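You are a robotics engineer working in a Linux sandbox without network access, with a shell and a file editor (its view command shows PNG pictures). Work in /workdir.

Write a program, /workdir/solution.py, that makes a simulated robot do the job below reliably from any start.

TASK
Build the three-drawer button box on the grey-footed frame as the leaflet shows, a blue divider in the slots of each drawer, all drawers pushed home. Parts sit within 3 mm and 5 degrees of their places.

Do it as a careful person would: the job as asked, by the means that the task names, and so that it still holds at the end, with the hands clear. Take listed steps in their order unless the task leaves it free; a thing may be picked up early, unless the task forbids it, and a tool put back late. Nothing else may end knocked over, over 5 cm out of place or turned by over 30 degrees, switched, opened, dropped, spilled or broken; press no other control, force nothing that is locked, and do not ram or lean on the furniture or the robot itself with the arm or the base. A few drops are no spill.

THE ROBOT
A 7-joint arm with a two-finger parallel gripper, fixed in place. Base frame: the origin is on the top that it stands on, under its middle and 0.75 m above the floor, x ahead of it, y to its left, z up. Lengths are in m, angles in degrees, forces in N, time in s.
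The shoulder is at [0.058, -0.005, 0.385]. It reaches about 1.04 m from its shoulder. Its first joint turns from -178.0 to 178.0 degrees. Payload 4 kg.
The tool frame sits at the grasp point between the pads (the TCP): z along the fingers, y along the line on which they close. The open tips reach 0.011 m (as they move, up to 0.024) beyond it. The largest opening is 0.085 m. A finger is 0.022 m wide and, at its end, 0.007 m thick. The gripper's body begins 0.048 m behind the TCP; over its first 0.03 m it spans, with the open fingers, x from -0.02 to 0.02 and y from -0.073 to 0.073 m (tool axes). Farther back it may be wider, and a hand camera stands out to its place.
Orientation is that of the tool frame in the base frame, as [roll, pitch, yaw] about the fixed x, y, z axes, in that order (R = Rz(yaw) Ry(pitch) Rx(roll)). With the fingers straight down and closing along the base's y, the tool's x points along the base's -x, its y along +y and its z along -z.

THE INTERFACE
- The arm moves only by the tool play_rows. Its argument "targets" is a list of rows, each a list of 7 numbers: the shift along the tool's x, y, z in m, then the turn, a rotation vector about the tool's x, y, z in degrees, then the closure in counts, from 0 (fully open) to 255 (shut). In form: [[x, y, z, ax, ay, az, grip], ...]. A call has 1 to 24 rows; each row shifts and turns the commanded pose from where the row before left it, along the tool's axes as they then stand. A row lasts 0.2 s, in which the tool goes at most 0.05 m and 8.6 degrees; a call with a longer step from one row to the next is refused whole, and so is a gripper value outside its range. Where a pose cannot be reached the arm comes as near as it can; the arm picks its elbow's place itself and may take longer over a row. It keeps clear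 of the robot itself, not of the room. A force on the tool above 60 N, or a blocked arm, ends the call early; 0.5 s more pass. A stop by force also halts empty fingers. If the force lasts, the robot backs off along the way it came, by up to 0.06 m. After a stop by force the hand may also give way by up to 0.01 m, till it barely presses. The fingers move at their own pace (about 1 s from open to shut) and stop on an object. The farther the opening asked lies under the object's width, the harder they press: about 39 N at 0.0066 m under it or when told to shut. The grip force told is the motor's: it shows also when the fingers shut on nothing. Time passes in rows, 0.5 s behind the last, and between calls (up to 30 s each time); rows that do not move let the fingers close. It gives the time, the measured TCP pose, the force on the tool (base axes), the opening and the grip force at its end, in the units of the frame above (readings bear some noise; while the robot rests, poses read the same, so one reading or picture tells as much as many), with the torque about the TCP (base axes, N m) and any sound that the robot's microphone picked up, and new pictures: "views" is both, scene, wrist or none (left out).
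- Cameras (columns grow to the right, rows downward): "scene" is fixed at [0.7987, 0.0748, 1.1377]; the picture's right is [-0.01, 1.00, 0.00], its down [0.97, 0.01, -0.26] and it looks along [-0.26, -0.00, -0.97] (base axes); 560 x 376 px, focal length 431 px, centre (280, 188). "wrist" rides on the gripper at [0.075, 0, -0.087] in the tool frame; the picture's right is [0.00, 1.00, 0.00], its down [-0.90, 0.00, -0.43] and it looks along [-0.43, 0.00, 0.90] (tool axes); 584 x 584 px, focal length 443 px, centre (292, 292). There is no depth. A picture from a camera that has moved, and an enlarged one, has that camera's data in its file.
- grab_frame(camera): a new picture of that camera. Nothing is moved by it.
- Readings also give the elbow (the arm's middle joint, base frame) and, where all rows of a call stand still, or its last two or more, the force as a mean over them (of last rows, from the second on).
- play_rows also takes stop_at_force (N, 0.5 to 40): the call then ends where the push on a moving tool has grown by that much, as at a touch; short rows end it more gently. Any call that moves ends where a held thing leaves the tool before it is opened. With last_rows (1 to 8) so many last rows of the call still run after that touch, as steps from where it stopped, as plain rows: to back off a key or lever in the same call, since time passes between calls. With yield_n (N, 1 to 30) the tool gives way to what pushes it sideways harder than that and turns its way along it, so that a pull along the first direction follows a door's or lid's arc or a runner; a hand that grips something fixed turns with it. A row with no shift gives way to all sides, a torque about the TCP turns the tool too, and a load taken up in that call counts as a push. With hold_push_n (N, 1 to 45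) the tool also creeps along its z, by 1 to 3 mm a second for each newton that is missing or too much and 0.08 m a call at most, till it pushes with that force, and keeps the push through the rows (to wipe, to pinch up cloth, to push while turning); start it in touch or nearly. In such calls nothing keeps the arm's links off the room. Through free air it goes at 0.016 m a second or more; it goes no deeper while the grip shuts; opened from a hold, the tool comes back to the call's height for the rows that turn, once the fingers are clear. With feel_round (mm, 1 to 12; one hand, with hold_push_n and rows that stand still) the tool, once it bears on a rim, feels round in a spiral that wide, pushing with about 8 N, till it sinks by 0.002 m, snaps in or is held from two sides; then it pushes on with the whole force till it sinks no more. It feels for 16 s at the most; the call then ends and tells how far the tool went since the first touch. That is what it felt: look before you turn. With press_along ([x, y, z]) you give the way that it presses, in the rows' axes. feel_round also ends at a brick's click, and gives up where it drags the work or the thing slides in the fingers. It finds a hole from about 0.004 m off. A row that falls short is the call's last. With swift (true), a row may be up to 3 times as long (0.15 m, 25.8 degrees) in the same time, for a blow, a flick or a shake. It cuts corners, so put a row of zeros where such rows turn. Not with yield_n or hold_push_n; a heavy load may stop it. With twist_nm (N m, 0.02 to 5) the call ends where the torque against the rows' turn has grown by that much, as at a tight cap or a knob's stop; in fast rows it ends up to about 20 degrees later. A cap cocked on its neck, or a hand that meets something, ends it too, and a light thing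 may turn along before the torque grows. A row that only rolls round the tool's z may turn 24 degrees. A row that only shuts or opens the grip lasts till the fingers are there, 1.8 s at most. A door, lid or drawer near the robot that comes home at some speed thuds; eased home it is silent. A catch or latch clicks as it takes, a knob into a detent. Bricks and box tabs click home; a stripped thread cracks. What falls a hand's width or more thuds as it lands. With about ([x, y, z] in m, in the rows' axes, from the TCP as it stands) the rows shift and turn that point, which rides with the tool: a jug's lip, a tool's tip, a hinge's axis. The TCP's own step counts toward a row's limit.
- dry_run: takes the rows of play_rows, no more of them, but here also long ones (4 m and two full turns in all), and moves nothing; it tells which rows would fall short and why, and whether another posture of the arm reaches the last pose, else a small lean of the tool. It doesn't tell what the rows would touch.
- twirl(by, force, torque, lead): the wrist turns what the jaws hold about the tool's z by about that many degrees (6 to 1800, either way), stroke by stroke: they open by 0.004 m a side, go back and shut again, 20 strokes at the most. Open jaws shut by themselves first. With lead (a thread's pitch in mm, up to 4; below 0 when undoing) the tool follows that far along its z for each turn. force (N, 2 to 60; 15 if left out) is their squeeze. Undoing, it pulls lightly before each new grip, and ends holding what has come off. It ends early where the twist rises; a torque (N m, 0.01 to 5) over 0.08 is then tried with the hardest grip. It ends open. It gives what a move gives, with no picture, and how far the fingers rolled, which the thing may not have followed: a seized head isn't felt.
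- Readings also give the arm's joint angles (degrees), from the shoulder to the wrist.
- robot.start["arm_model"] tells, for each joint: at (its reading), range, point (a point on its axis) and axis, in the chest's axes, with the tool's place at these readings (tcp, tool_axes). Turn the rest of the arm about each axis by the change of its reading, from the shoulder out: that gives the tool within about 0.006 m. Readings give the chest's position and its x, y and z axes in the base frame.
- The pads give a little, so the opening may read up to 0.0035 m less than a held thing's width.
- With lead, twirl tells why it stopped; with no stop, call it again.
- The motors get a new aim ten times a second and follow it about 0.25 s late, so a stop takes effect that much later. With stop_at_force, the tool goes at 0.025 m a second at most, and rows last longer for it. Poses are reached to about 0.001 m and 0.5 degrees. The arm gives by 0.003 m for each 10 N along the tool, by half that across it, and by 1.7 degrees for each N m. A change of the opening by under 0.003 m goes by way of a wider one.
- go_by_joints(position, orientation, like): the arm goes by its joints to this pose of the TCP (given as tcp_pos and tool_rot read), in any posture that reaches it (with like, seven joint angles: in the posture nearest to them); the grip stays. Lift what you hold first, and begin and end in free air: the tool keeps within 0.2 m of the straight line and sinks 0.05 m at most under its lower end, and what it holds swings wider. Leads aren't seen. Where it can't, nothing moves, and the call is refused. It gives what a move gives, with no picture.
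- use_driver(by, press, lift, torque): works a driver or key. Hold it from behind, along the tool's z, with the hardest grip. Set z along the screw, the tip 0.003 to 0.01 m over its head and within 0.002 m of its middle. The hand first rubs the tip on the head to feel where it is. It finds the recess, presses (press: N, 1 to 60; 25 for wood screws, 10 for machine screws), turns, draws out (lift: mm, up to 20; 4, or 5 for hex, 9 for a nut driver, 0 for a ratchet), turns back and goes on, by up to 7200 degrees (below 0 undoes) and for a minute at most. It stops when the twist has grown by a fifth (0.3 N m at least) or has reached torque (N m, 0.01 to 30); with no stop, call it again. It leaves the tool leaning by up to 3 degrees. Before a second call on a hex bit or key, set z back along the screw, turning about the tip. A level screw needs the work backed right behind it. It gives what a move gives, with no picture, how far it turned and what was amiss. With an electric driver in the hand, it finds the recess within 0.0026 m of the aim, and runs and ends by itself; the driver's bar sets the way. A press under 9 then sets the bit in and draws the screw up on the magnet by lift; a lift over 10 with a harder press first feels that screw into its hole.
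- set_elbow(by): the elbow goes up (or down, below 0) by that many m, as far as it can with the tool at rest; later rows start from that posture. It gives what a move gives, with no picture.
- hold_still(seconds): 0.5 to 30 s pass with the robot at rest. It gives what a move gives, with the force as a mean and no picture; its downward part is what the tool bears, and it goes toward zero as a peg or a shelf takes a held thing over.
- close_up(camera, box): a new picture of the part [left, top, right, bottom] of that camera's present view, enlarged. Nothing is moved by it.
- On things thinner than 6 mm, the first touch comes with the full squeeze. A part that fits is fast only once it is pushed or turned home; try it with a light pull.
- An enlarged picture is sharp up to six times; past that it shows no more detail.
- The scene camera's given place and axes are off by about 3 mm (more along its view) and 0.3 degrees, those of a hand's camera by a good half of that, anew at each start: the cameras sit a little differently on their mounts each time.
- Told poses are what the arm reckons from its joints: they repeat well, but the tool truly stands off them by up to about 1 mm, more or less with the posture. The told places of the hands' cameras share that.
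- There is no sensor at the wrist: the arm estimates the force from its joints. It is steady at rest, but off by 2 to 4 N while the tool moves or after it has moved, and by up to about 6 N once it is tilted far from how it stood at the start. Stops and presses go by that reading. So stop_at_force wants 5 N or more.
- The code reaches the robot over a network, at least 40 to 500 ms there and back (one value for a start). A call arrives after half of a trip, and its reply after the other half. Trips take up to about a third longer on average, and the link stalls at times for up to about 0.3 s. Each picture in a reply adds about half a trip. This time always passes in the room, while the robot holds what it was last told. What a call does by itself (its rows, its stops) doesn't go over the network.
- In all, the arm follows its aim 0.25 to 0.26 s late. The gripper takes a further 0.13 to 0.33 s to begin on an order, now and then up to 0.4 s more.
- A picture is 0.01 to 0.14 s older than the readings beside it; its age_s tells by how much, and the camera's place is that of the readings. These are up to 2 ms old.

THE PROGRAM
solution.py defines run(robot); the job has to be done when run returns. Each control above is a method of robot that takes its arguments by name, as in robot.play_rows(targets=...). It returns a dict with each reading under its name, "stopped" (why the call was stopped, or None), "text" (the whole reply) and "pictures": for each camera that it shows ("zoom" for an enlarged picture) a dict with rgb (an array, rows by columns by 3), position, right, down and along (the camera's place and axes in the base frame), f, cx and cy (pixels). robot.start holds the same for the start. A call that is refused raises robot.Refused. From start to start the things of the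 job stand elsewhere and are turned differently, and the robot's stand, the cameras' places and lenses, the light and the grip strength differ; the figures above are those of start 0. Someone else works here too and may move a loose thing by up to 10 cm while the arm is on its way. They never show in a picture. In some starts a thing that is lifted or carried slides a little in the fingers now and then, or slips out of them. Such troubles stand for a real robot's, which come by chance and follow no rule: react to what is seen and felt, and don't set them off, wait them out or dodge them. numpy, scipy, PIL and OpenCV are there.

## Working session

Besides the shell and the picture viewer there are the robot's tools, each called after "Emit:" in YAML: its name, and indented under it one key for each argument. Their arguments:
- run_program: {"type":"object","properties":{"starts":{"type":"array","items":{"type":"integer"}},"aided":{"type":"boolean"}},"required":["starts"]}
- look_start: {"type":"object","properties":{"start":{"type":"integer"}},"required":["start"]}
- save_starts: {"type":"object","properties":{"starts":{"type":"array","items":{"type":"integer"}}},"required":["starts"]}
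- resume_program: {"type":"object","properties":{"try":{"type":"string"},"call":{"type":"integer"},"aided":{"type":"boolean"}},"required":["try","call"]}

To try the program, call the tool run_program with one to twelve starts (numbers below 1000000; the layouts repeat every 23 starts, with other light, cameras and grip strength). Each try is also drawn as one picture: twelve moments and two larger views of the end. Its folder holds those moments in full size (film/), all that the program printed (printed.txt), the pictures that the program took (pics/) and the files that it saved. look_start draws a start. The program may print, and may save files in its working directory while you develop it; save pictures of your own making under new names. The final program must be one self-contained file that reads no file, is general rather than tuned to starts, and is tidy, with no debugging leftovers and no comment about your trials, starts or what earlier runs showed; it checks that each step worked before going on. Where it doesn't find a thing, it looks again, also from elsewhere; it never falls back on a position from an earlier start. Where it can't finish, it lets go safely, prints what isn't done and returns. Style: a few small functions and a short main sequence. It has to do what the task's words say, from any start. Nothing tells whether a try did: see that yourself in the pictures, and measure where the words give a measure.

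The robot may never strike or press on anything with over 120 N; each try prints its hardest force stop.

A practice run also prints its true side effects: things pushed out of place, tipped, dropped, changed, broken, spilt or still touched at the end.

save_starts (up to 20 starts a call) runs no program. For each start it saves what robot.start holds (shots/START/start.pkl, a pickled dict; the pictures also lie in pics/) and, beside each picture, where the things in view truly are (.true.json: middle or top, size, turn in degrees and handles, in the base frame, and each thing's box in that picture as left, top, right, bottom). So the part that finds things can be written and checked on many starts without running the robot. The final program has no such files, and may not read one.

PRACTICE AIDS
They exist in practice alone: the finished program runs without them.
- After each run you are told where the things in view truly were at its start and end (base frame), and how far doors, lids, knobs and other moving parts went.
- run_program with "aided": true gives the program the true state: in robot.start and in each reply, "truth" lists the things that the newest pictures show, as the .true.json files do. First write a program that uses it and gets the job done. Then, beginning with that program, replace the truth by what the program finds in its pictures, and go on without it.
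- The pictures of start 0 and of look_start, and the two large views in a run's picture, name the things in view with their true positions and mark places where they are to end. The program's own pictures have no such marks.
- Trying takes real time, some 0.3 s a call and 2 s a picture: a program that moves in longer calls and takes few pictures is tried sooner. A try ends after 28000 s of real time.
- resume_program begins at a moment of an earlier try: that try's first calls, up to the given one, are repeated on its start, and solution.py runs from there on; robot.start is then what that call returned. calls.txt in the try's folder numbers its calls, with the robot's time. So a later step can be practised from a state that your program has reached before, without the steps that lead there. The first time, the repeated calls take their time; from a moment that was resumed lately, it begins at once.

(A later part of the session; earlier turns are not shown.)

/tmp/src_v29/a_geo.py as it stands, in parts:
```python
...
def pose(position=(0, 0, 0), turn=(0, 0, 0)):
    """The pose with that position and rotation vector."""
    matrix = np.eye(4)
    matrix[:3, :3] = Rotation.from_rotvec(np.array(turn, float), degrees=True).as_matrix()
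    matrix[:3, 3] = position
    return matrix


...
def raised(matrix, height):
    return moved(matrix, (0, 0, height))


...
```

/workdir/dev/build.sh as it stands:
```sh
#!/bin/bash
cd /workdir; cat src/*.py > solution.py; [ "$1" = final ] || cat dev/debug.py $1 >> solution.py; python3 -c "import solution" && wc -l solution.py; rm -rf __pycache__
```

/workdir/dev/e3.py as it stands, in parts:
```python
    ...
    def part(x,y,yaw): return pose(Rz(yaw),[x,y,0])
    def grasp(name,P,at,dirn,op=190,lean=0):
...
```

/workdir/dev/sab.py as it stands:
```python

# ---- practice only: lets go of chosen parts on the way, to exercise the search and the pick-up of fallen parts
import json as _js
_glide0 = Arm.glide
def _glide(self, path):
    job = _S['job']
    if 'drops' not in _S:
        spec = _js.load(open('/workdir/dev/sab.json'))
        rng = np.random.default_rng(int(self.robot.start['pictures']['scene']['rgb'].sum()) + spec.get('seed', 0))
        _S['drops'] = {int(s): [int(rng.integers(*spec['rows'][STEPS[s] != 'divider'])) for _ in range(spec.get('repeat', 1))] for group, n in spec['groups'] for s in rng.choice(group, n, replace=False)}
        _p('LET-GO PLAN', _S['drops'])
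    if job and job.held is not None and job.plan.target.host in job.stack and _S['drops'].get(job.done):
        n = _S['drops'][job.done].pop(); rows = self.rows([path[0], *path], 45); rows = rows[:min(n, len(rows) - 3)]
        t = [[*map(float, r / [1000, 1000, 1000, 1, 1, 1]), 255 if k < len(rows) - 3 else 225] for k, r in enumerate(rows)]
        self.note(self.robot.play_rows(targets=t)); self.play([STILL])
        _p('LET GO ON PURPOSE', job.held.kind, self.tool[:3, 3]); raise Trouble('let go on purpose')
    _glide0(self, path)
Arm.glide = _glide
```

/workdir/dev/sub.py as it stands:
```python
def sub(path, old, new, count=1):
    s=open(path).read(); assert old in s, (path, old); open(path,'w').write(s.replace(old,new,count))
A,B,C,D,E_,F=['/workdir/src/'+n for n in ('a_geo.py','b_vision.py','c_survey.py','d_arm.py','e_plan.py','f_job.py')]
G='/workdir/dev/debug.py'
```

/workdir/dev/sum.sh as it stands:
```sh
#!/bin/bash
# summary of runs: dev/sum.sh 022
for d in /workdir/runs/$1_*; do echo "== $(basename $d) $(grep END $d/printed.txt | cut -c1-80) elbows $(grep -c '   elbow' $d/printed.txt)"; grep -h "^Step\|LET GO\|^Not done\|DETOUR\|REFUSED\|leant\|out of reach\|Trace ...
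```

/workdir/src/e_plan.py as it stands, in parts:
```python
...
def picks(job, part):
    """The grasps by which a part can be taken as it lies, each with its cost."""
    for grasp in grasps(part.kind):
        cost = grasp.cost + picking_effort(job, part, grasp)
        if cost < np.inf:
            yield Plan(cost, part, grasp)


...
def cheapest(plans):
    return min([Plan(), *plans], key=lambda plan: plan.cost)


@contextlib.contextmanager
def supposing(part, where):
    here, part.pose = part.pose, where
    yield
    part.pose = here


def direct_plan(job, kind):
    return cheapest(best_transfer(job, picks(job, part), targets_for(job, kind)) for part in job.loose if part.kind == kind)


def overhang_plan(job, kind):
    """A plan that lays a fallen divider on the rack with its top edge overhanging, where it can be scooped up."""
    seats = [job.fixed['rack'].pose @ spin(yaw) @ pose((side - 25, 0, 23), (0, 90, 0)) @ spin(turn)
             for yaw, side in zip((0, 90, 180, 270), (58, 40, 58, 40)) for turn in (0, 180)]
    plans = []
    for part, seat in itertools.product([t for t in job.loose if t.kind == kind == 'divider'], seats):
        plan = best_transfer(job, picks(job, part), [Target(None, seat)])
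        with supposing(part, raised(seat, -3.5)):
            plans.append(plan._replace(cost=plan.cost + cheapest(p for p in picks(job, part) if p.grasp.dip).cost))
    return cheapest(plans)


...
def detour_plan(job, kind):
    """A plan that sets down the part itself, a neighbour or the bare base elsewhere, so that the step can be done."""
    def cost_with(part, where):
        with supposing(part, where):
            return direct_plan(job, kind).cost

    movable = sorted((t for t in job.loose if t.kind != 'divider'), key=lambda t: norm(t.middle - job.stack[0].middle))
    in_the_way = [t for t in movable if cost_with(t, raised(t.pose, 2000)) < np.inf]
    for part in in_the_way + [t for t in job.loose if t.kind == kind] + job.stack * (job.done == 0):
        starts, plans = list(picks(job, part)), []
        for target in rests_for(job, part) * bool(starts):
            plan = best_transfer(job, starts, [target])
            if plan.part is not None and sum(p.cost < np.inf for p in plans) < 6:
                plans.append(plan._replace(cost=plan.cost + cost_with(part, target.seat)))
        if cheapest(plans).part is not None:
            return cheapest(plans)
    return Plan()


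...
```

```bash
cd /workdir && cat > /tmp/e5.py <<'EOF'
exec(open('/workdir/dev/sub.py').read())
sub(E_, '''@contextlib.contextmanager
def supposing(part, where):
    here, part.pose = part.pose, where
    yield
    part.pose = here


''', '')
sub(E_, '''def overhang_plan(job''', '''def cost_with(job, kind, part, where):
    """What the direct plan would cost if that part were at that pose."""
    here, part.pose = part.pose, where
    cost = direct_plan(job, kind).cost
    part.pose = here
    return cost


def overhang_plan(job''')
sub(E_, '''        with supposing(part, raised(seat, -3.5)):
            plans.append(plan._replace(cost=plan.cost + cheapest(p for p in picks(job, part) if p.grasp.dip).cost))
''', '''        plans.append(plan._replace(cost=plan.cost + cost_with(job, kind, part, raised(seat, -3.5))))
''')
sub(E_, '''    def cost_with(part, where):
        with supposing(part, where):
            return direct_plan(job, kind).cost

''', '')
sub(E_, "cost_with(t, raised(t.pose, 2000))", "cost_with(job, kind, t, raised(t.pose, 2000))")
sub(E_, "cost_with(part, target.seat)", "cost_with(job, kind, part, target.seat)")
EOF
python3 /tmp/e5.py; (timeout 300 python3 dev/tf3.py 6 3 > /tmp/o1.txt 2>&1 & timeout 300 python3 dev/tf3.py 18 20 > /tmp/o2.txt 2>&1; wait); cat /tmp/o1.txt /tmp/o2.txt; dev/build.sh dev/sab.py
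```

```text
6 r 683 z 20 W 14.8 | S 11.3 L-30 4.8s
6 r 795 z 2 W 18.9 | S 11.3 L-30 4.4s
6 r 525 z 2 W 13.5 | S 11.3 L-30 4.7s
6 r 511 z 2 W 14.2 | S 11.3 L-30 5.0s
3 r 772 z 20 drag [-69.3 -40. ] lean 20 | drag [-40.   0.] lean 20 | W 24.6 | S 15.9 L30 13.7s
3 r 678 z 2 W 25.7 | S 15.9 L30 4.5s
3 r 565 z 2 W 21.3 | S 15.9 L30 5.1s
3 r 608 z 2 W 25.9 | S 15.9 L30 4.9s
18 r 663 z 20 W 15.6 | S 12.3 L-30 5.1s
18 r 793 z 2 NONE 4.0s
18 r 552 z 2 W 14.5 | S 12.3 L-30 4.0s
18 r 578 z 2 W 15.4 | S 12.3 L-30 4.9s
20 r 656 z 20 W 16.7 | S 13.0 L30 4.6s
20 r 792 z 2 drag [  -0. -130.] lean 40 | W 15.6 | S 13.0 L30 9.0s
20 r 537 z 2 W 17.0 | S 13.0 L30 5.6s
20 r 575 z 2 drag [40.  0.] lean 0 | W 19.4 | S 13.0 L30 11.3s
1519 solution.py
```

Emit:
run_program:
  starts: [0,2,6,11,13,20]

```text
start 0: the program ran to its end; ended at 680 s after 370 calls; force stops 0; side effects: none; picture: runs/032_start0/film.png
truly, at the start (base frame, m): grey-footed drawer frame middle [0.453, 0.131, 0.033], turned -33.0 degrees; white drawer frame middle [0.282, 0.015, 0.029], turned 152.0 degrees; white drawer frame middle [0.251, -0.193, 0.029], turned 133.0 degrees; white top tray middle [0.077, -0.293, 0.013], turned -152.0 degrees; frosted drawer middle [0.649, 0.378, 0.022], turned -132.0 degrees; blue divider middle [0.535, 0.25, 0.025], turned 45.0 degrees; frosted drawer middle [0.565, -0.033, 0.022], turned -59.0 degrees; blue divider middle [0.564, 0.278, 0.025], turned 45.0 degrees; frosted drawer middle [0.709, 0.15, 0.022], turned 7.0 degrees; blue divider middle [0.592, 0.306, 0.025], turned 45.0 degrees
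truly, at the end (base frame, m): grey-footed drawer frame middle [0.454, 0.132, 0.033], turned -33.0 degrees; white drawer frame middle [0.453, 0.13, 0.137], turned -33.0 degrees; white drawer frame middle [0.453, 0.13, 0.087], turned -33.0 degrees; white top tray middle [0.454, 0.13, 0.171], turned 147.0 degrees; frosted drawer middle [0.448, 0.122, 0.134], turned -33.0 degrees; blue divider middle [0.453, 0.13, 0.134], turned -33.0 degrees; leaflet middle [0.29, 0.372, 0.133], turned 57.0 degrees
 627.0 c337]    insert error divider 1.5 [0.2 0.3 1.3] [ 0.2 -0.  -0. ]
[ 627.0 c337] let_go [454.2 131.6 115.6] yaw -32.77 tilt -0.03,0.13 joints [  5.5  30.2  -6.1 122.7 -25.2  18.2  69.8] ideal [ 11.   30.1   0.  122.4   0.   16.7  45.9]
[ 633.4 c341]    v76 sight divider share 0.92 n 131 d [-0.4 -2.7 -1.4] [0.02, 0.23, -0.16] [452.5 129.5 114.2] yaw -32.93 tilt -0.26,0.15
[ 633.4 c341]    v76 refresh drawer share 0.86 n 322 d [-0.1 -2.7 -0.2] [0.05, 0.04, 0.04] [452.4 129.2 111.2] yaw -32.70 tilt -0.08,-0.06
[ 633.4 c341]    in_place error divider 0.5 [-0.1  0.4 -0.1] [-0.   0.1 -0.2]
[ 633.4 c341] attempt 8 tray
[ 633.4 c341] fetch tray [  77.2 -292.     0. ] yaw -152.02 tilt -0.00,0.00 at [ 0.  58.5 32. ] down [ 0. -0. -1.] roll 0 w 3 dip 0 cost 1.6 joints [ -4.1  26.2  -4.7 118.9 -22.2  28.2  76. ]
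[ 642.0 c345]    v77 sight tray share 0.91 n 309 d [ 1.4  0.8 -0.6] [0.02, -0.05, 0.33] [  76.4 -293.3   -0.6] yaw -151.69 tilt 0.05,0.02
[ 642.0 c345]    fetch error tray 2.1 [ 1.4  0.8 -0.6] [ 0.  -0.   0.3]
[ 646.5 c347]    ease 35 left [ 0.4 -0.2  0.1] [-0.2  0.4  0.1] F [-1.6, 0.6, -0.5]
[ 648.7 c349]    v78 fetch tray share 0.93 n 109 d [-0.   0.1 -0. ] [-0.45, -0.0, -0.26] [  76.  -293.2   -0.7] yaw -151.34 tilt 0.05,0.25
[ 648.7 c349]    v78 fetch tray share 1.00 n 107 d [-0.1 -0.   0.1] [-0.07, -0.12, 0.09] [  75.9 -293.3   -0.9] yaw -151.43 tilt 0.17,0.32
[ 650.2 c350] insert tray pull 0 misses 0 w 2.7 joints [-78.9  46.7   5.  126.  -23.6   8.  134.2]
[ 661.3 c356]    v79 in_hand tray share 0.89 n 107 d [-0.  -0.1  0. ] [-0.04, 0.0, 0.0]  
[ 661.3 c356]    v79 sight frame share 0.80 n 139 d [-0.2  0.5  0.2] [0.02, 0.13, -0.09] [453.1 129.8 107.5] yaw -32.68 tilt -0.16,-0.10
[ 665.2 c359]    v80 in_hand tray share 0.98 n 107 d [-0.  0. -0.] [-0.06, -0.0, -0.03]  
[ 671.0 c363]    ease 14 left [ 0.2  0.8 -0.7] [-0.2  0.   0.2] F [-0.8, 1.0, 0.7]
[ 671.8 c364]    v81 in_hand tray share 0.89 n 107 d [-0. -0.  0.] [-0.02, 0.0, 0.03]  
[ 671.8 c364]    insert error tray 1.0 [-0.1  0.7 -0.1] [-0.2 -0.   0.1]
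[ 671.8 c364] let_go [453.  129.2 157.4] yaw 147.47 tilt 0.16,-0.06 joints [ 30.7  28.5  25.7 119.3 -21.7  36.5 -22.6] ideal [ 12.5  27.5   0.  118.1   0.   34.2 -45.2]
[ 677.4 c368]    v82 sight tray share 0.86 n 325 d [-0.  -0.3  0.1] [0.23, 0.1, -0.06] [453.2 129.5 157.4] yaw 147.41 tilt 0.06,0.17
[ 677.4 c368]    in_place error tray 0.5 [-0.1  0.4 -0. ] [0.  0.  0.1]
[ 677.4 c368] recover put_back True w 18.1
[ 680.2 c370] END real 741 done 9

start 2: the program ran to its end; ended at 670 s after 349 calls; force stops 0; side effects: none; picture: runs/032_start2/film.png
truly, at the start (base frame, m): grey-footed drawer frame middle [0.519, -0.045, 0.033], turned -134.0 degrees; white drawer frame middle [0.302, 0.006, 0.029], turned -41.0 degrees; white drawer frame middle [0.378, -0.176, 0.029], turned -67.0 degrees; white top tray middle [0.216, -0.307, 0.013], turned -157.0 degrees; frosted drawer middle [0.467, 0.221, 0.022], turned 143.0 degrees; blue divider middle [0.571, 0.285, 0.025], turned 45.0 degrees; frosted drawer middle [0.636, 0.06, 0.022], turned 49.0 degrees; blue divider middle [0.599, 0.313, 0.025], turned 45.0 degrees; frosted drawer middle [0.751, 0.202, 0.022], turned 61.0 degrees; blue divider middle [0.627, 0.342, 0.025], turned 45.0 degrees; leaflet middle [0.27, 0.344, 0.133], turned 60.0 degrees
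truly, at the end (base frame, m): grey-footed drawer frame middle [0.521, -0.046, 0.033], turned -133.0 degrees; white drawer frame middle [0.52, -0.045, 0.137], turned -134.0 degrees; white drawer frame middle [0.52, -0.045, 0.087], turned -134.0 degrees; white top tray middle [0.52, -0.045, 0.171], turned 46.0 degrees; frosted drawer middle [0.513, -0.037, 0.134], turned -134.0 degrees
13: the force on the tool changed by as much  [0.0, 0.7, 0.7] [0.2986, -0.3313, 0.0323] [-48.9, 51.7, 8.1, 113.9, -24.0, 16.2, -80.0]
[ 620.4 c319]    ease 237 left [ 0.5 -1.1 -0.9] [-0.1  0.1  0.2] F [0.0, 0.7, 0.7]
[ 620.4 c319] let_go [ 276.  -278.4   -0.3] yaw -156.98 tilt -0.07,-0.03 joints [-48.9  51.7   8.1 113.9 -24.   16.2 -80. ] ideal [ -53.7   51.6    0.   114.2    0.    14.5 -103.3]
[ 621.7 c320] attempt 8 tray
[ 621.7 c320] fetch tray [ 276.  -278.4   -0.3] yaw -156.98 tilt -0.07,-0.03 at [ 0.  58.5 32. ] down [ 0.  0. -1.] roll 0 w 3 dip 0 cost 1.6 joints [-48.9  51.8   8.1 113.8 -23.9  16.3 -79.9]
[ 626.3 c323]    v67 sight tray share 0.90 n 309 d [-0.4 -0.9  0.1] [-0.01, -0.06, 0.22] [ 276.  -277.4   -0.2] yaw -156.76 tilt -0.01,-0.04
[ 626.3 c323]    fetch error tray 1.4 [-0.4 -0.9  0.1] [-0.  -0.1  0.2]
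[ 630.7 c325]    ease 35 left [ 0.3 -0.5  0.2] [-0.2 -0.   0.2] F [-1.6, -0.1, -0.1]
[ 633.0 c327]    v68 fetch tray share 0.74 n 124 d [-0.  -0.2 -0. ] [0.43, 0.0, -0.31] [ 275.6 -277.3   -0.3] yaw -156.29 tilt 0.29,0.23
[ 633.0 c327]    v68 fetch tray share 0.97 n 122 d [ 0.6 -0.   0.2] [-0.16, -0.27, 0.03] [ 275.2 -277.3   -0.4] yaw -156.32 tilt 0.02,0.07
[ 634.8 c328] insert tray pull 0 misses 1 w 2.8 joints [-46.5  49.   10.9 114.4 -24.9  18.9 -79.1]
[ 647.8 c333]    elbow [-13.5, 32.1, -12.2, 99.6, 8.4, 49.2, 44.0]
[ 650.0 c335]    v69 in_hand tray share 0.89 n 117 d [ 0. -0.  0.] [0.08, 0.0, 0.0]  
[ 650.0 c335]    v69 sight frame share 0.83 n 139 d [ 0.4 -0.4 -0. ] [0.02, -0.02, -0.1] [519.3 -44.8 107.4] yaw -133.44 tilt 0.23,-0.35
[ 654.1 c338]    v70 in_hand tray share 0.93 n 117 d [0. 0. 0.] [0.07, -0.0, 0.05]  
[ 654.1 c338]    v70 refresh frame share 0.71 n 73 d [-0.3 -0.   0. ] [0.0, 0.02, -0.05] [519.5 -44.6 107.4] yaw -133.50 tilt 0.21,-0.34
[ 660.2 c342]    ease 14 left [-0.2  0.3 -0.8] [ 0.2 -0.2 -0. ] F [-1.1, 0.3, 2.4]
[ 661.1 c343]    v71 in_hand tray share 0.90 n 117 d [ 0. -0.  0.] [-0.06, -0.0, -0.14]  
[ 661.1 c343]    insert error tray 0.8 [ 0.2 -0.5  0. ] [-0.3 -0.2  0.1]
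[ 661.1 c343] let_go [520.1 -45.1 157.4] yaw 46.67 tilt 0.02,0.07 joints [ -9.2  32.1 -11.6 109.6   9.6  38.9  38.1] ideal [ -0.1  31.5   0.  109.6   0.   38.5  46.4]
[ 667.0 c347]    v72 sight tray share 0.87 n 322 d [-0.5  0.3  0.3] [0.0, 0.25, -0.11] [519.6 -45.3 157.7] yaw 46.56 tilt -0.23,0.07
[ 667.0 c347]    in_place error tray 0.5 [-0.3 -0.2  0.3] [-0.  0.  0.]
[ 667.0 c347] recover put_back True w 17.9
[ 670.0 c349] END real 715 done 9

start 6: the program ran to its end; ended at 583 s after 300 calls; force stops 0; side effects: none; picture: runs/032_start6/film.png
truly, at the start (base frame, m): grey-footed drawer frame middle [0.386, 0.148, 0.033], turned 132.0 degrees; white drawer frame middle [0.268, 0.005, 0.029], turned 48.0 degrees; white drawer frame middle [0.401, -0.147, 0.029], turned 118.0 degrees; white top tray middle [0.21, -0.254, 0.013], turned 65.0 degrees; frosted drawer middle [0.542, 0.224, 0.022], turned 118.0 degrees; blue divider middle [0.606, 0.32, 0.025], turned 45.0 degrees; frosted drawer middle [0.523, -0.034, 0.022], turned -152.0 degrees; blue divider middle [0.634, 0.349, 0.025], turned 45.0 degrees; frosted drawer middle [0.773, 0.25, 0.022], turned 169.0 degrees; blue divider middle [0.662, 0.377, 0.025], turned 45.0 degrees; leaflet middle [0.288, 0.431, 0.133], turned 44.0 degrees
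truly, at the end (base frame, m): grey-footed drawer frame middle [0.385, 0.147, 0.033], turned 132.0 degrees; white drawer frame middle [0.386, 0.148, 0.137], turned 132.0 degrees; white drawer frame middle [0.386, 0.148, 0.087], turned 132.0 degrees; white top tray middle [0.21, -0.254, 0.013], turned 65.0 degrees; frosted drawer middle [0.394, 0.155, 0.034], turned 132.0 degrees; blue divider middle [0.387, 0.149, 0.034], turned -48.0 degrees; frosted drawer middle [0.394, 0.155, 0.084], turned 132.0 degrees; blue divider middle [0.387, 0.149, 0.084], turned -48.0 degrees; frosted drawer middle [0.393, 0.156, 0.134], turned 132.0 degrees; blue divider middle [0.611, 0.373, 0.02], turned 138.0 degrees; leaflet middle [0.288, 0.431, 0.133], turned 44.0 degrees
.0, 0.01, 0.01]
[ 548.3 c285]    v72 fallen divider share 0.96 surplus 112 blue 0.97 mid [610.9 372.   19.8] low 18.0 up [-1.0, 0.0, 0.01]
[ 548.3 c285] fetch divider [624.4 358.6  19.7] yaw 168.28 tilt -57.29,0.25 at [ 0.  0. 53.] down [ 0.5 -0.5 -0.7] roll 0 w 3 dip 16 cost 8.8 joints [ 63.4  63.5  16.   47.3  29.9  80.7 -17.7]
[ 555.0 c288]    v73 sight divider share 0.96 n 218 d [ 0.2 -0.2 -0. ] [0.13, 0.02, -0.02] [624.5 358.7  19.5] yaw 167.56 tilt -57.29,0.23
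[ 555.0 c288]    v73 free divider share 0.96 surplus 111 mid [611.1 372.3  19.7] up [-1.0, 0.0, 0.01]
[ 555.0 c288]    v73 fallen divider share 0.98 surplus 62 blue 0.98 mid [609.6 358.8   7.9] low 6.4 up [-1.0, -0.0, 0.0]
[ 555.0 c288]    fetch error divider 18.1 [11.8 10.2 -8.4] [-0.1  0.3 -0.3]
Step 8: the divider lies otherwise than it seemed
[ 555.0 c288] recover put_back False w 53.2
[ 556.8 c289] attempt 7 divider
No divider can be taken as things lie
[ 556.8 c289] drag [609.6 358.8   7.9] up [-1. -0.  0.] along -135
Step 8: the divider is out of reach
[ 556.8 c289] recover put_back False w 53.2
[ 562.8 c290] attempt 7 divider
[ 562.8 c290] survey {'divider': 1}
[ 567.1 c294]    v75 identify divider share 0.57 surplus 12 blue 0.06 n 217 [593.9 395.4   6.2] yaw -44.86 tilt -0.10,-0.01
[ 567.1 c294]    v75 free divider share 0.97 surplus 114 mid [611.4 372.2  19.9] up [-1.0, 0.01, 0.01]
[ 567.1 c294]    v75 fallen divider share 0.97 surplus 114 blue 0.97 mid [611.4 372.2  19.8] low 17.9 up [-1.0, 0.0, 0.01]
[ 567.1 c294] fetch divider [624.9 358.7  19.7] yaw 166.69 tilt -57.29,0.23 at [ 0.  0. 53.] down [ 0.5 -0.5 -0.7] roll 0 w 3 dip 16 cost 8.8 joints [ 63.5  63.5  16.   47.3  29.9  80.7 -17.8]
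[ 573.6 c297]    v76 sight divider share 0.96 n 218 d [0.1 0.3 0.4] [0.16, -0.01, -0.03] [624.4 358.8  19.5] yaw 161.84 tilt -57.29,0.19
[ 573.6 c297]    v76 free divider share 0.95 surplus 110 mid [610.8 372.4  19.9] up [-1.0, -0.0, 0.01]
[ 573.6 c297]    v76 fallen divider share 0.97 surplus 62 blue 0.98 mid [609.6 359.7   8.5] low 7.0 up [-1.0, -0.0, -0.0]
[ 573.6 c297]    fetch error divider 127.6 [11.4 10.1 30.4] [179.9  -0.3  -0.5]
Step 8: the divider lies otherwise than it seemed
[ 573.6 c297] recover put_back False w 53.2
[ 575.4 c298] attempt 7 divider
No divider can be taken as things lie
[ 575.4 c298] drag [609.6 359.7   8.5] up [-1. -0. -0.] along 45
Step 8: the divider is out of reach
[ 575.4 c298] recover put_back True w 53.2
Not done: divider, tray
[ 582.8 c300] END real 649 done 7

start 11: the program ran to its end; ended at 567 s after 305 calls; force stops 0; side effects: none; picture: runs/032_start11/film.png
truly, at the start (base frame, m): grey-footed drawer frame middle [0.616, 0.125, 0.033], turned 6.0 degrees; white drawer frame middle [0.824, 0.132, 0.029], turned 173.0 degrees; white drawer frame middle [0.693, 0.309, 0.029], turned -135.0 degrees; white top tray middle [0.951, 0.325, 0.013], turned -33.0 degrees; frosted drawer middle [0.436, 0.157, 0.022], turned 3.0 degrees; blue divider middle [0.295, 0.152, 0.025], turned 180.0 degrees; frosted drawer middle [0.485, 0.349, 0.022], turned -178.0 degrees; blue divider middle [0.255, 0.152, 0.025], turned 180.0 degrees; frosted drawer middle [0.257, 0.331, 0.022], turned 118.0 degrees; blue divider middle [0.215, 0.152, 0.025], turned 180.0 degrees; leaflet middle [0.515, -0.119, 0.133], turned -164.0 degrees
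truly, at the end (base frame, m): grey-footed drawer frame middle [0.616, 0.126, 0.033], turned 6.0 degrees; white drawer frame middle [0.617, 0.124, 0.137], turned 6.0 degrees; white drawer frame middle [0.617, 0.124, 0.087], turned 6.0 degrees; white top tray middle [0.617, 0.124, 0.171], turned 6.0 degrees; blue divider middle [0.618, 0.123, 0.134], turned -174.0 degrees; frosted drawer middle [0.619, 0.114, 0.134], turned 6.0 degrees; leaflet middle [0.515, -0.119, 0.133], turned -164.0 degrees
[0.4 0.2 0.2] [-0.  -0.1 -0. ]
[ 517.5 c274] let_go [618.2 124.1 114.6] yaw 6.25 tilt 0.16,-0.16 joints [ 8.4 49.3 -7.9 77.   7.8 54.1 78.1] ideal [13.1 49.2  0.  76.5  0.  54.2 83.1]
[ 523.3 c278]    v61 sight divider share 1.00 n 147 d [ 0.5  0.1 -0.3] [-0.01, -0.23, -0.12] [618.7 124.2 114.3] yaw 6.14 tilt 0.39,-0.16
[ 523.3 c278]    v61 refresh drawer share 0.90 n 251 d [ 0.4 -0.1 -0.1] [0.0, -0.03, -0.03] [618.2 123.8 111.3] yaw 6.25 tilt 0.12,-0.11
[ 523.3 c278]    in_place error divider 0.7 [ 0.5  0.4 -0.1] [-0.  -0.1 -0.1]
[ 523.3 c278] attempt 8 tray
[ 523.3 c278] fetch tray [953.1 327.3  -2.1] yaw 147.15 tilt 0.03,-0.15 at [58.  29.9 32.7] down [ 0.5  0.5 -0.7] roll 10 w 3 dip 0 cost 14.7 joints [  1.5  30.2 -10.4  94.2   6.7  56.   81.9]
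[ 530.6 c281]    v62 sight tray share 0.96 n 312 d [-0.3  3.1  1.4] [0.06, 0.25, -0.17] [951.7 324.5  -0.8] yaw 146.98 tilt -0.22,-0.09
[ 530.6 c281]    fetch error tray 3.8 [-0.3  3.1  1.4] [ 0.1  0.3 -0.2]
[ 535.1 c283]    ease 36 left [1.  0.1 0.2] [ 0.1 -0.1  0.1] F [0.2, 1.0, -1.2]
[ 537.4 c285]    v63 fetch tray share 0.96 n 148 d [ 0. -0.  0.] [-0.01, 0.0, -0.22] [953.4 324.2  11.5] yaw 147.07 tilt -10.34,-0.15
[ 537.4 c285]    v63 fetch tray share 0.97 n 148 d [-0.3 -0.   2. ] [0.2, 0.24, 0.25] [954.2 325.2   9.7] yaw 147.03 tilt -10.03,-0.39
[ 539.0 c286] insert tray pull 0 misses 0 w 4.0 joints [  8.9  86.5 -21.   34.4 -21.4  25.2  74.5]
[ 544.1 c288]    elbow [-10.1, 60.6, -17.6, 59.0, -34.5, 58.0, 103.7]
[ 548.0 c291]    v64 in_hand tray share 0.97 n 147 d [-0. -0. -0.] [-0.21, -0.0, -0.19]  
[ 548.0 c291]    v64 sight frame share 0.99 n 117 d [0.2 0.3 0.2] [-0.03, -0.04, -0.06] [617.6 124.7 107.5] yaw 6.17 tilt 0.10,-0.12
[ 552.1 c294]    v65 in_hand tray share 0.96 n 147 d [-0. -0. -0.] [0.04, -0.0, 0.04]  
[ 558.0 c298]    ease 15 left [ 0.  -0.7  0.4] [-0.1 -0.1 -0.1] F [-1.6, 1.6, 1.2]
[ 558.9 c299]    v66 in_hand tray share 0.96 n 145 d [-0. -0. -0.] [-0.09, -0.0, -0.12]  
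[ 558.9 c299]    insert error tray 1.4 [-0.  -0.5 -1.2] [-0.   0.1  0. ]
[ 558.9 c299] let_go [617.5 125.3 156.3] yaw -173.81 tilt -0.16,0.10 joints [-24.7  54.1 -19.   85.4 -31.2  61.3 127.2] ideal [-13.2  52.1   0.   85.8   0.   60.3 109.3]
[ 564.1 c303]    v67 sight tray share 0.93 n 248 d [-0.1  1.4  1.2] [-0.03, 0.05, 0.03] [617.7 123.9 157.4] yaw -173.78 tilt -0.20,0.06
[ 564.1 c303]    in_place error tray 1.1 [-0.1  0.9  0. ] [-0.   0.   0.1]
[ 564.1 c303] recover put_back True w 18.7
[ 566.8 c305] END real 629 done 9

start 13: the program ran to its end; ended at 559 s after 297 calls; force stops 0; side effects: none; picture: runs/032_start13/film.png
truly, at the start (base frame, m): grey-footed drawer frame middle [0.383, 0.143, 0.033], turned -51.0 degrees; white drawer frame middle [0.297, 0.001, 0.029], turned 38.0 degrees; white drawer frame middle [0.448, -0.086, 0.029], turned -148.0 degrees; white top tray middle [0.155, -0.174, 0.013], turned -146.0 degrees; frosted drawer middle [0.49, 0.309, 0.022], turned 145.0 degrees; blue divider middle [0.606, 0.32, 0.025], turned 45.0 degrees; frosted drawer middle [0.594, 0.098, 0.022], turned -163.0 degrees; blue divider middle [0.634, 0.349, 0.025], turned 45.0 degrees; frosted drawer middle [0.768, 0.216, 0.022], turned 59.0 degrees; blue divider middle [0.662, 0.377, 0.025], turned 45.0 degrees; leaflet middle [0.282, 0.361, 0.133], turned 43.0 degrees
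truly, at the end (base frame, m): grey-footed drawer frame middle [0.386, 0.144, 0.033], turned -50.0 degrees; white drawer frame middle [0.385, 0.143, 0.087], turned -50.0 degrees; white drawer frame middle [0.385, 0.143, 0.137], turned -50.0 degrees; white top tray middle [0.385, 0.143, 0.171], turned 130.0 degrees; frosted drawer middle [0.377, 0.137, 0.084], turned -50.0 degrees; blue divider middle [0.384, 0.143, 0.084], turned -51.0 degrees; frosted drawer middle [0.377, 0.137, 0.134], turned -50.0 degrees; leaflet middle [0.282, 0.361, 0.133], turned 43.0 degrees
-0.   0.1  0.2] [-0.01, 0.03, 0.08] [383.9 143.5 112.1] yaw -50.53 tilt -0.31,-0.15
[ 501.5 c266]    in_place error divider 0.5 [ 0.  -0.3 -0.1] [0.  0.  0.4]
[ 501.5 c266] attempt 8 tray
[ 501.5 c266] fetch tray [ 152.8 -175.4   -0.9] yaw -146.19 tilt 0.16,-0.02 at [ 7.  58.5 34.3] down [ 0.4  0.3 -0.9] roll 0 w 3 dip 0 cost 3.9 joints [ 14.9  34.5  -8.1 103.7  10.9  56.5  10.5]
[ 511.8 c269]    elbow [-100.5, 25.5, 4.5, 131.0, -27.6, 50.7, -18.3]
[ 514.2 c271]    v63 sight tray share 0.91 n 320 d [-2.4  1.   0.7] [0.03, 0.22, -0.01] [ 155.4 -174.8   -0.2] yaw -146.20 tilt -0.06,0.01
[ 514.2 c271]    fetch error tray 2.8 [-2.4  1.   0.7] [ 0.   0.2 -0. ]
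[ 518.6 c273]    ease 36 left [ 0.6 -0.2 -0.5] [-0.2  0.1  0.2] F [-2.2, 2.4, 0.1]
[ 520.8 c275]    v64 fetch tray share 0.86 n 180 d [-0.  -0.2  0. ] [-0.29, -0.0, 0.12] [ 155.2 -174.5   -0.2] yaw -146.20 tilt -0.06,-0.05
[ 520.8 c275]    v64 fetch tray share 0.90 n 181 d [-0.1  0.   0.4] [0.09, -0.21, 0.01] [ 155.7 -174.2   -0.5] yaw -146.26 tilt -0.27,0.02
[ 522.3 c276] insert tray pull 0 misses 0 w 2.9 joints [-101.    54.6  -12.1  130.9  -47.7   19.5   -5.4]
[ 532.8 c279]    elbow [15.3, 32.2, -25.5, 115.7, 25.6, 66.2, 4.8]
[ 537.7 c281]    elbow [55.9, 22.0, -1.9, 119.4, 35.7, 55.1, 46.8]
[ 539.6 c283]    v65 in_hand tray share 0.92 n 174 d [0.  0.2 0. ] [0.44, -0.0, -0.14]  
[ 539.6 c283]    v65 sight frame share 0.90 n 147 d [ 0.9  0.2 -0.2] [-0.04, -0.39, 0.05] [385.2 143.1 107.9] yaw -50.45 tilt 0.06,-0.16
[ 543.7 c286]    v66 in_hand tray share 0.94 n 174 d [-0. -0.  0.] [-0.01, -0.0, 0.01]  
[ 549.5 c290]    ease 14 left [-0.   0.5 -0.6] [-0.   0.   0.1] F [-0.3, 0.9, 1.7]
[ 550.2 c291]    v67 in_hand tray share 0.96 n 161 d [ 0.  -0.1  0. ] [-0.39, -0.0, 0.15]  
[ 550.2 c291]    insert error tray 0.8 [-0.2  0.3 -0.1] [-0.4  0.   0.1]
[ 550.2 c291] let_go [385.3 142.9 157.8] yaw 129.65 tilt -0.07,-0.22 joints [ 55.   27.1   3.5 134.6  50.9  36.7  31.6] ideal [ 52.9  27.5   0.  133.7   0.   26.3  76.8]
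[ 555.6 c295]    v68 sight tray share 0.83 n 359 d [0.3 0.1 0.5] [0.09, 0.01, 0.03] [385.  143.  158.3] yaw 129.68 tilt -0.08,-0.13
[ 555.6 c295]    v68 free tray share 0.84 surplus 135 mid [385.  143.1 171.3] up [-0.0, -0.0, 1.0]
[ 555.6 c295]    v68 fallen tray share 0.84 surplus 135 blue 0.00 mid [385.  143.1 171.3] low 158.1 up [-0.0, -0.0, 1.0]
[ 555.6 c295]    in_place error tray 0.7 [0.  0.3 0.4] [-0.1  0.   0.1]
[ 555.6 c295] recover put_back True w 18.0
[ 558.5 c297] END real 663 done 9

start 20: the program ran to its end; ended at 855 s after 394 calls; force stops 0; side effects: none; picture: runs/032_start20/film.png
truly, at the start (base frame, m): grey-footed drawer frame middle [0.242, 0.375, 0.033], turned -10.0 degrees; white drawer frame middle [0.223, 0.144, 0.029], turned 95.0 degrees; white drawer frame middle [0.443, 0.133, 0.029], turned 69.0 degrees; white top tray middle [0.341, -0.069, 0.013], turned 139.0 degrees; frosted drawer middle [0.446, 0.319, 0.022], turned 158.0 degrees; blue divider middle [0.252, 0.605, 0.025], turned 90.0 degrees; frosted drawer middle [0.442, 0.481, 0.022], turned 96.0 degrees; blue divider middle [0.252, 0.645, 0.025], turned 90.0 degrees; frosted drawer middle [0.418, 0.716, 0.022], turned -56.0 degrees; blue divider middle [0.252, 0.685, 0.025], turned 90.0 degrees
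truly, at the end (base frame, m): grey-footed drawer frame middle [0.243, 0.377, 0.033], turned -10.0 degrees; white drawer frame middle [0.243, 0.376, 0.137], turned -10.0 degrees; white drawer frame middle [0.243, 0.375, 0.087], turned -10.0 degrees; white top tray middle [0.243, 0.376, 0.171], turned -10.0 degrees; blue divider middle [0.243, 0.378, 0.131], turned 170.0 degrees; frosted drawer middle [0.205, 0.131, 0.022], turned -15.0 degrees; leaflet middle [-0.02, 0.455, 0.133], turned 75.0 degrees
share 0.44 n 355 d [-0.2 -1.9  0.1] [0.01, 0.0, 1.23] [241.4 372.4 111.7] yaw -8.89 tilt 0.02,-0.17
[ 792.0 c363]    in_place error divider 1.1 [ 0.5 -0.7 -0.1] [0.  0.1 0.3]
[ 792.0 c363] attempt 8 tray
[ 792.0 c363] fetch tray [337.3 -67.3   0. ] yaw -40.81 tilt -0.00,0.00 at [ 0.  58.5 32. ] down [-0. -0. -1.] roll 0 w 3 dip 0 cost 1.6 joints [ 15.7  24.7 -25.3 141.6  59.4 -11.3 -17.4]
[ 802.1 c367]    v76 sight tray share 0.95 n 311 d [ 3.2  1.4 -0.2] [-0.09, -0.06, 0.18] [340.6 -68.3  -0.2] yaw -40.63 tilt 0.06,-0.09
[ 802.1 c367]    fetch error tray 3.8 [ 3.2  1.4 -0.2] [-0.1 -0.1  0.2]
[ 807.3 c369]    ease 35 left [0.  0.3 0.2] [ 0. -0.  0.] F [2.4, 0.6, 2.4]
[ 810.1 c371]    v77 fetch tray share 0.89 n 151 d [ 0. -0.  0.] [1.42, 0.0, 0.08] [340.7 -67.8  -1.4] yaw -40.68 tilt 0.06,1.32
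[ 810.1 c371]    v77 fetch tray share 0.97 n 149 d [ 0.3 -0.1  0.2] [-0.13, -0.02, 0.07] [340.8 -68.   -1.5] yaw -40.75 tilt 0.04,1.18
[ 812.1 c372] insert tray pull 0 misses 0 w 2.8 joints [ -4.5  46.3   0.  131.    2.6   2.7 -38.7]
[ 821.3 c375]    elbow [18.7, 22.1, -31.9, 125.1, 20.5, 37.2, 25.0]
[ 826.9 c377]    elbow [55.9, 24.2, -4.5, 115.8, 3.4, 39.0, 85.6]
[ 831.4 c380]    v78 in_hand tray share 0.99 n 148 d [-0.   0.1 -0. ] [-0.15, -0.0, -0.1]  
[ 831.4 c380]    v78 sight frame share 0.95 n 129 d [ 0.2  0.3 -0.4] [0.04, -0.04, 0.04] [242.3 375.4 107.2] yaw -10.09 tilt 0.07,-0.14
[ 836.4 c383]    v79 in_hand tray share 0.89 n 148 d [0.  0.1 1. ] [0.18, 0.46, -0.12] SLID 
[ 836.4 c383]    v79 refresh frame share 0.81 n 75 d [-0.2  0.1  0. ] [0.01, 0.03, 0.06] [242.2 375.5 107.2] yaw -10.02 tilt 0.04,-0.13
[ 843.5 c387]    STOP stopped in row 7: the force on the tool changed by as much a [2.4, 2.6, 3.4] [0.2322, 0.3178, 0.1932] [53.8, 26.1, -9.9, 120.5, 7.9, 32.9, 100.8]
[ 843.5 c387]    ease 14 left [-0.2  0.  -3.9] [-0.2 -0.2  0.2] F [2.4, 2.6, 3.4]
[ 844.6 c388]    v80 in_hand tray share 0.87 n 148 d [-0.2 -0.   1. ] [-0.21, 0.18, 0.07] SLID 
[ 844.6 c388]    insert error tray 2.6 [-0.  -0.1  2.1] [-0.1 -0.3  0.1]
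[ 844.6 c388] let_go [242.3 375.6 159.2] yaw 170.02 tilt 0.28,0.01 joints [ 53.8  26.1  -9.9 120.6   7.9  32.8 100.8] ideal [ 61.6  26.    0.  119.9   0.   32.9 108.4]
[ 851.5 c392]    v81 sight tray share 0.93 n 328 d [-0.1 -0.3 -1.9] [-0.1, 0.24, -0.1] [242.5 375.9 157.4] yaw 169.92 tilt 0.04,-0.09
[ 851.5 c392]    in_place error tray 0.4 [-0.1 -0.3  0.2] [-0.  0. -0.]
[ 851.5 c392] recover put_back True w 17.9
[ 855.1 c394] END real 873 done 9
```

```bash
cd /workdir; dev/sum.sh 032
```

```text
== 032_start0 [ 680.2 c370] END real 741 done 9 elbows 11
Step 4: stopped in row 7: the held thing left the tool
Step 4: the drawer has moved in the fingers
[ 457.2 c254] LET GO ON PURPOSE divider [554.1 257.6 233.6]
Step 8: let go on purpose
[ 463.6 c260] fetch divider [552.4 233.4  21.3] yaw -159.61 tilt -57.30,0.02 at [-20.3 -15.   19. ] down [-0. -0. -1.] roll 0 w 38 dip 0 cost 21.3 DETOUR to [553.6 287.3  21.9] yaw -169.20 tilt -57.30,0.10
Step 8: the divider is not where it was
[ 554.8 c302] fetch divider [490.5 401.4   2.5] yaw 138.19 tilt -57.30,0.00 at [-20.3   0.   19. ] down [-0.  0. -1.] roll 0 w 38 dip 0 cost 12.1 DETOUR to [574.3 266.2  22.1] yaw 163.50 tilt -57.30,-0.05
== 032_start11 [ 566.8 c305] END real 629 done 9 elbows 7
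[  96.9 c49] LET GO ON PURPOSE divider [336.2 148.8 138. ]
Step 2: let go on purpose
[ 413.1 c223] fetch divider [352.9 149.8   1.6] yaw 1.13 tilt -57.30,-0.01 at [-20.3   0.   19. ] down [ 0.  0. -1.] roll 0 w 38 dip 0 cost 11.9 DETOUR to [287.9 151.   21.8] yaw -52.35 tilt -57.30,-0.02
[ 444.1 c237] fetch divider [353.2 150.    1.6] yaw 93.40 tilt -57.30,0.07 at [-20.3   0.   19. ] down [-0.  0. -1.] roll 0 w 38 dip 0 cost 11.8 DETOUR to [288.3 151.9  22.2] yaw -85.11 tilt -57.30,-0.16
== 032_start13 [ 558.5 c297] END real 663 done 9 elbows 12
[  10.0 c11] fetch frame [298.2  -0.2   0. ] yaw 38.22 tilt 0.00,0.00 at [-58.   -7.   42.3] down [-0.3  0.4 -0.9] roll 0 w 3 dip 0 cost 6.2 DETOUR to [ 348. -260.    0.] yaw 0.00 tilt 0.00,0.00
Step 3: the frame is not where it was
[ 301.4 c149] LET GO ON PURPOSE divider [501.  237.1 186.6]
Step 5: let go on purpose
== 032_start2 [ 670.0 c349] END real 715 done 9 elbows 16
[ 404.0 c219] LET GO ON PURPOSE divider [596.5 229.4 233.6]
Step 8: let go on purpose
[ 410.7 c225] fetch divider [651.9 129.5   3.9] yaw 86.79 tilt -57.30,0.14 at [-20.3   0.   19. ] down [ 0.  0. -1.] roll 0 w 38 dip 0 cost 10.9 DETOUR to [575.7 289.6  23.1] yaw -176.25 tilt -57.30,-0.11
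Step 9: the tray is not where it was
Step 9: the tray has moved in the fingers
== 032_start20 [ 855.1 c394] END real 873 done 9 elbows 14
[ 290.5 c135] LET GO ON PURPOSE divider [248.3 567.7 187.6]
Step 5: let go on purpose
Step 6: the frame is not where it was
Step 6: the frame has moved in the fingers
Step 6: the frame has moved in the fingers
[ 639.2 c298] fetch divider [218.9 559.5   1.8] yaw 117.26 tilt -57.30,-0.07 at [-20.3   0.   19. ] down [-0.  0. -1.] roll 0 w 38 dip 0 cost 16.2 DETOUR to [263.8 646.6  21.5] yaw -177.81 tilt -57.30,-0.01
[ 676.5 c312] fetch divider [218.8 558.7   1.7] yaw -157.09 tilt -57.30,-0.19 at [-20.3   0.   19. ] down [-0. -0. -1.] roll 0 w 38 dip 0 cost 16.4 DETOUR to [266.5 644.8  22. ] yaw 124.08 tilt -57.30,0.10
Step 8: the divider did not go home
== 032_start6 [ 582.8 c300] END real 649 done 7 elbows 7
Step 6: the fingers met something on the way to the frame
Step 6: the frame is not where it was
[ 431.6 c229] LET GO ON PURPOSE divider [639.1 362.4 234.3]
Step 8: let go on purpose
[ 438.4 c235] fetch divider [673.2 382.   17.6] yaw 59.29 tilt -57.30,-0.01 at [-20.3   0.   19. ] down [ 0.  0. -1.] roll 0 w 38 dip 0 cost 16.3 DETOUR to [624.1 359.1  22.2] yaw 138.40 tilt -57.30,0.01
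Step 8: the divider lies otherwise than it seemed
Step 8: the divider is out of reach
Step 8: the divider lies otherwise than it seemed
Step 8: the divider is out of reach
Step 8: the divider lies otherwise than it seemed
Step 8: the divider is out of reach
Step 8: the divider lies otherwise than it seemed
Step 8: the divider is out of reach
Step 8: the divider lies otherwise than it seemed
Step 8: the divider is out of reach
Step 8: the divider lies otherwise than it seemed
Step 8: the divider is out of reach
Not done: divider, tray
```

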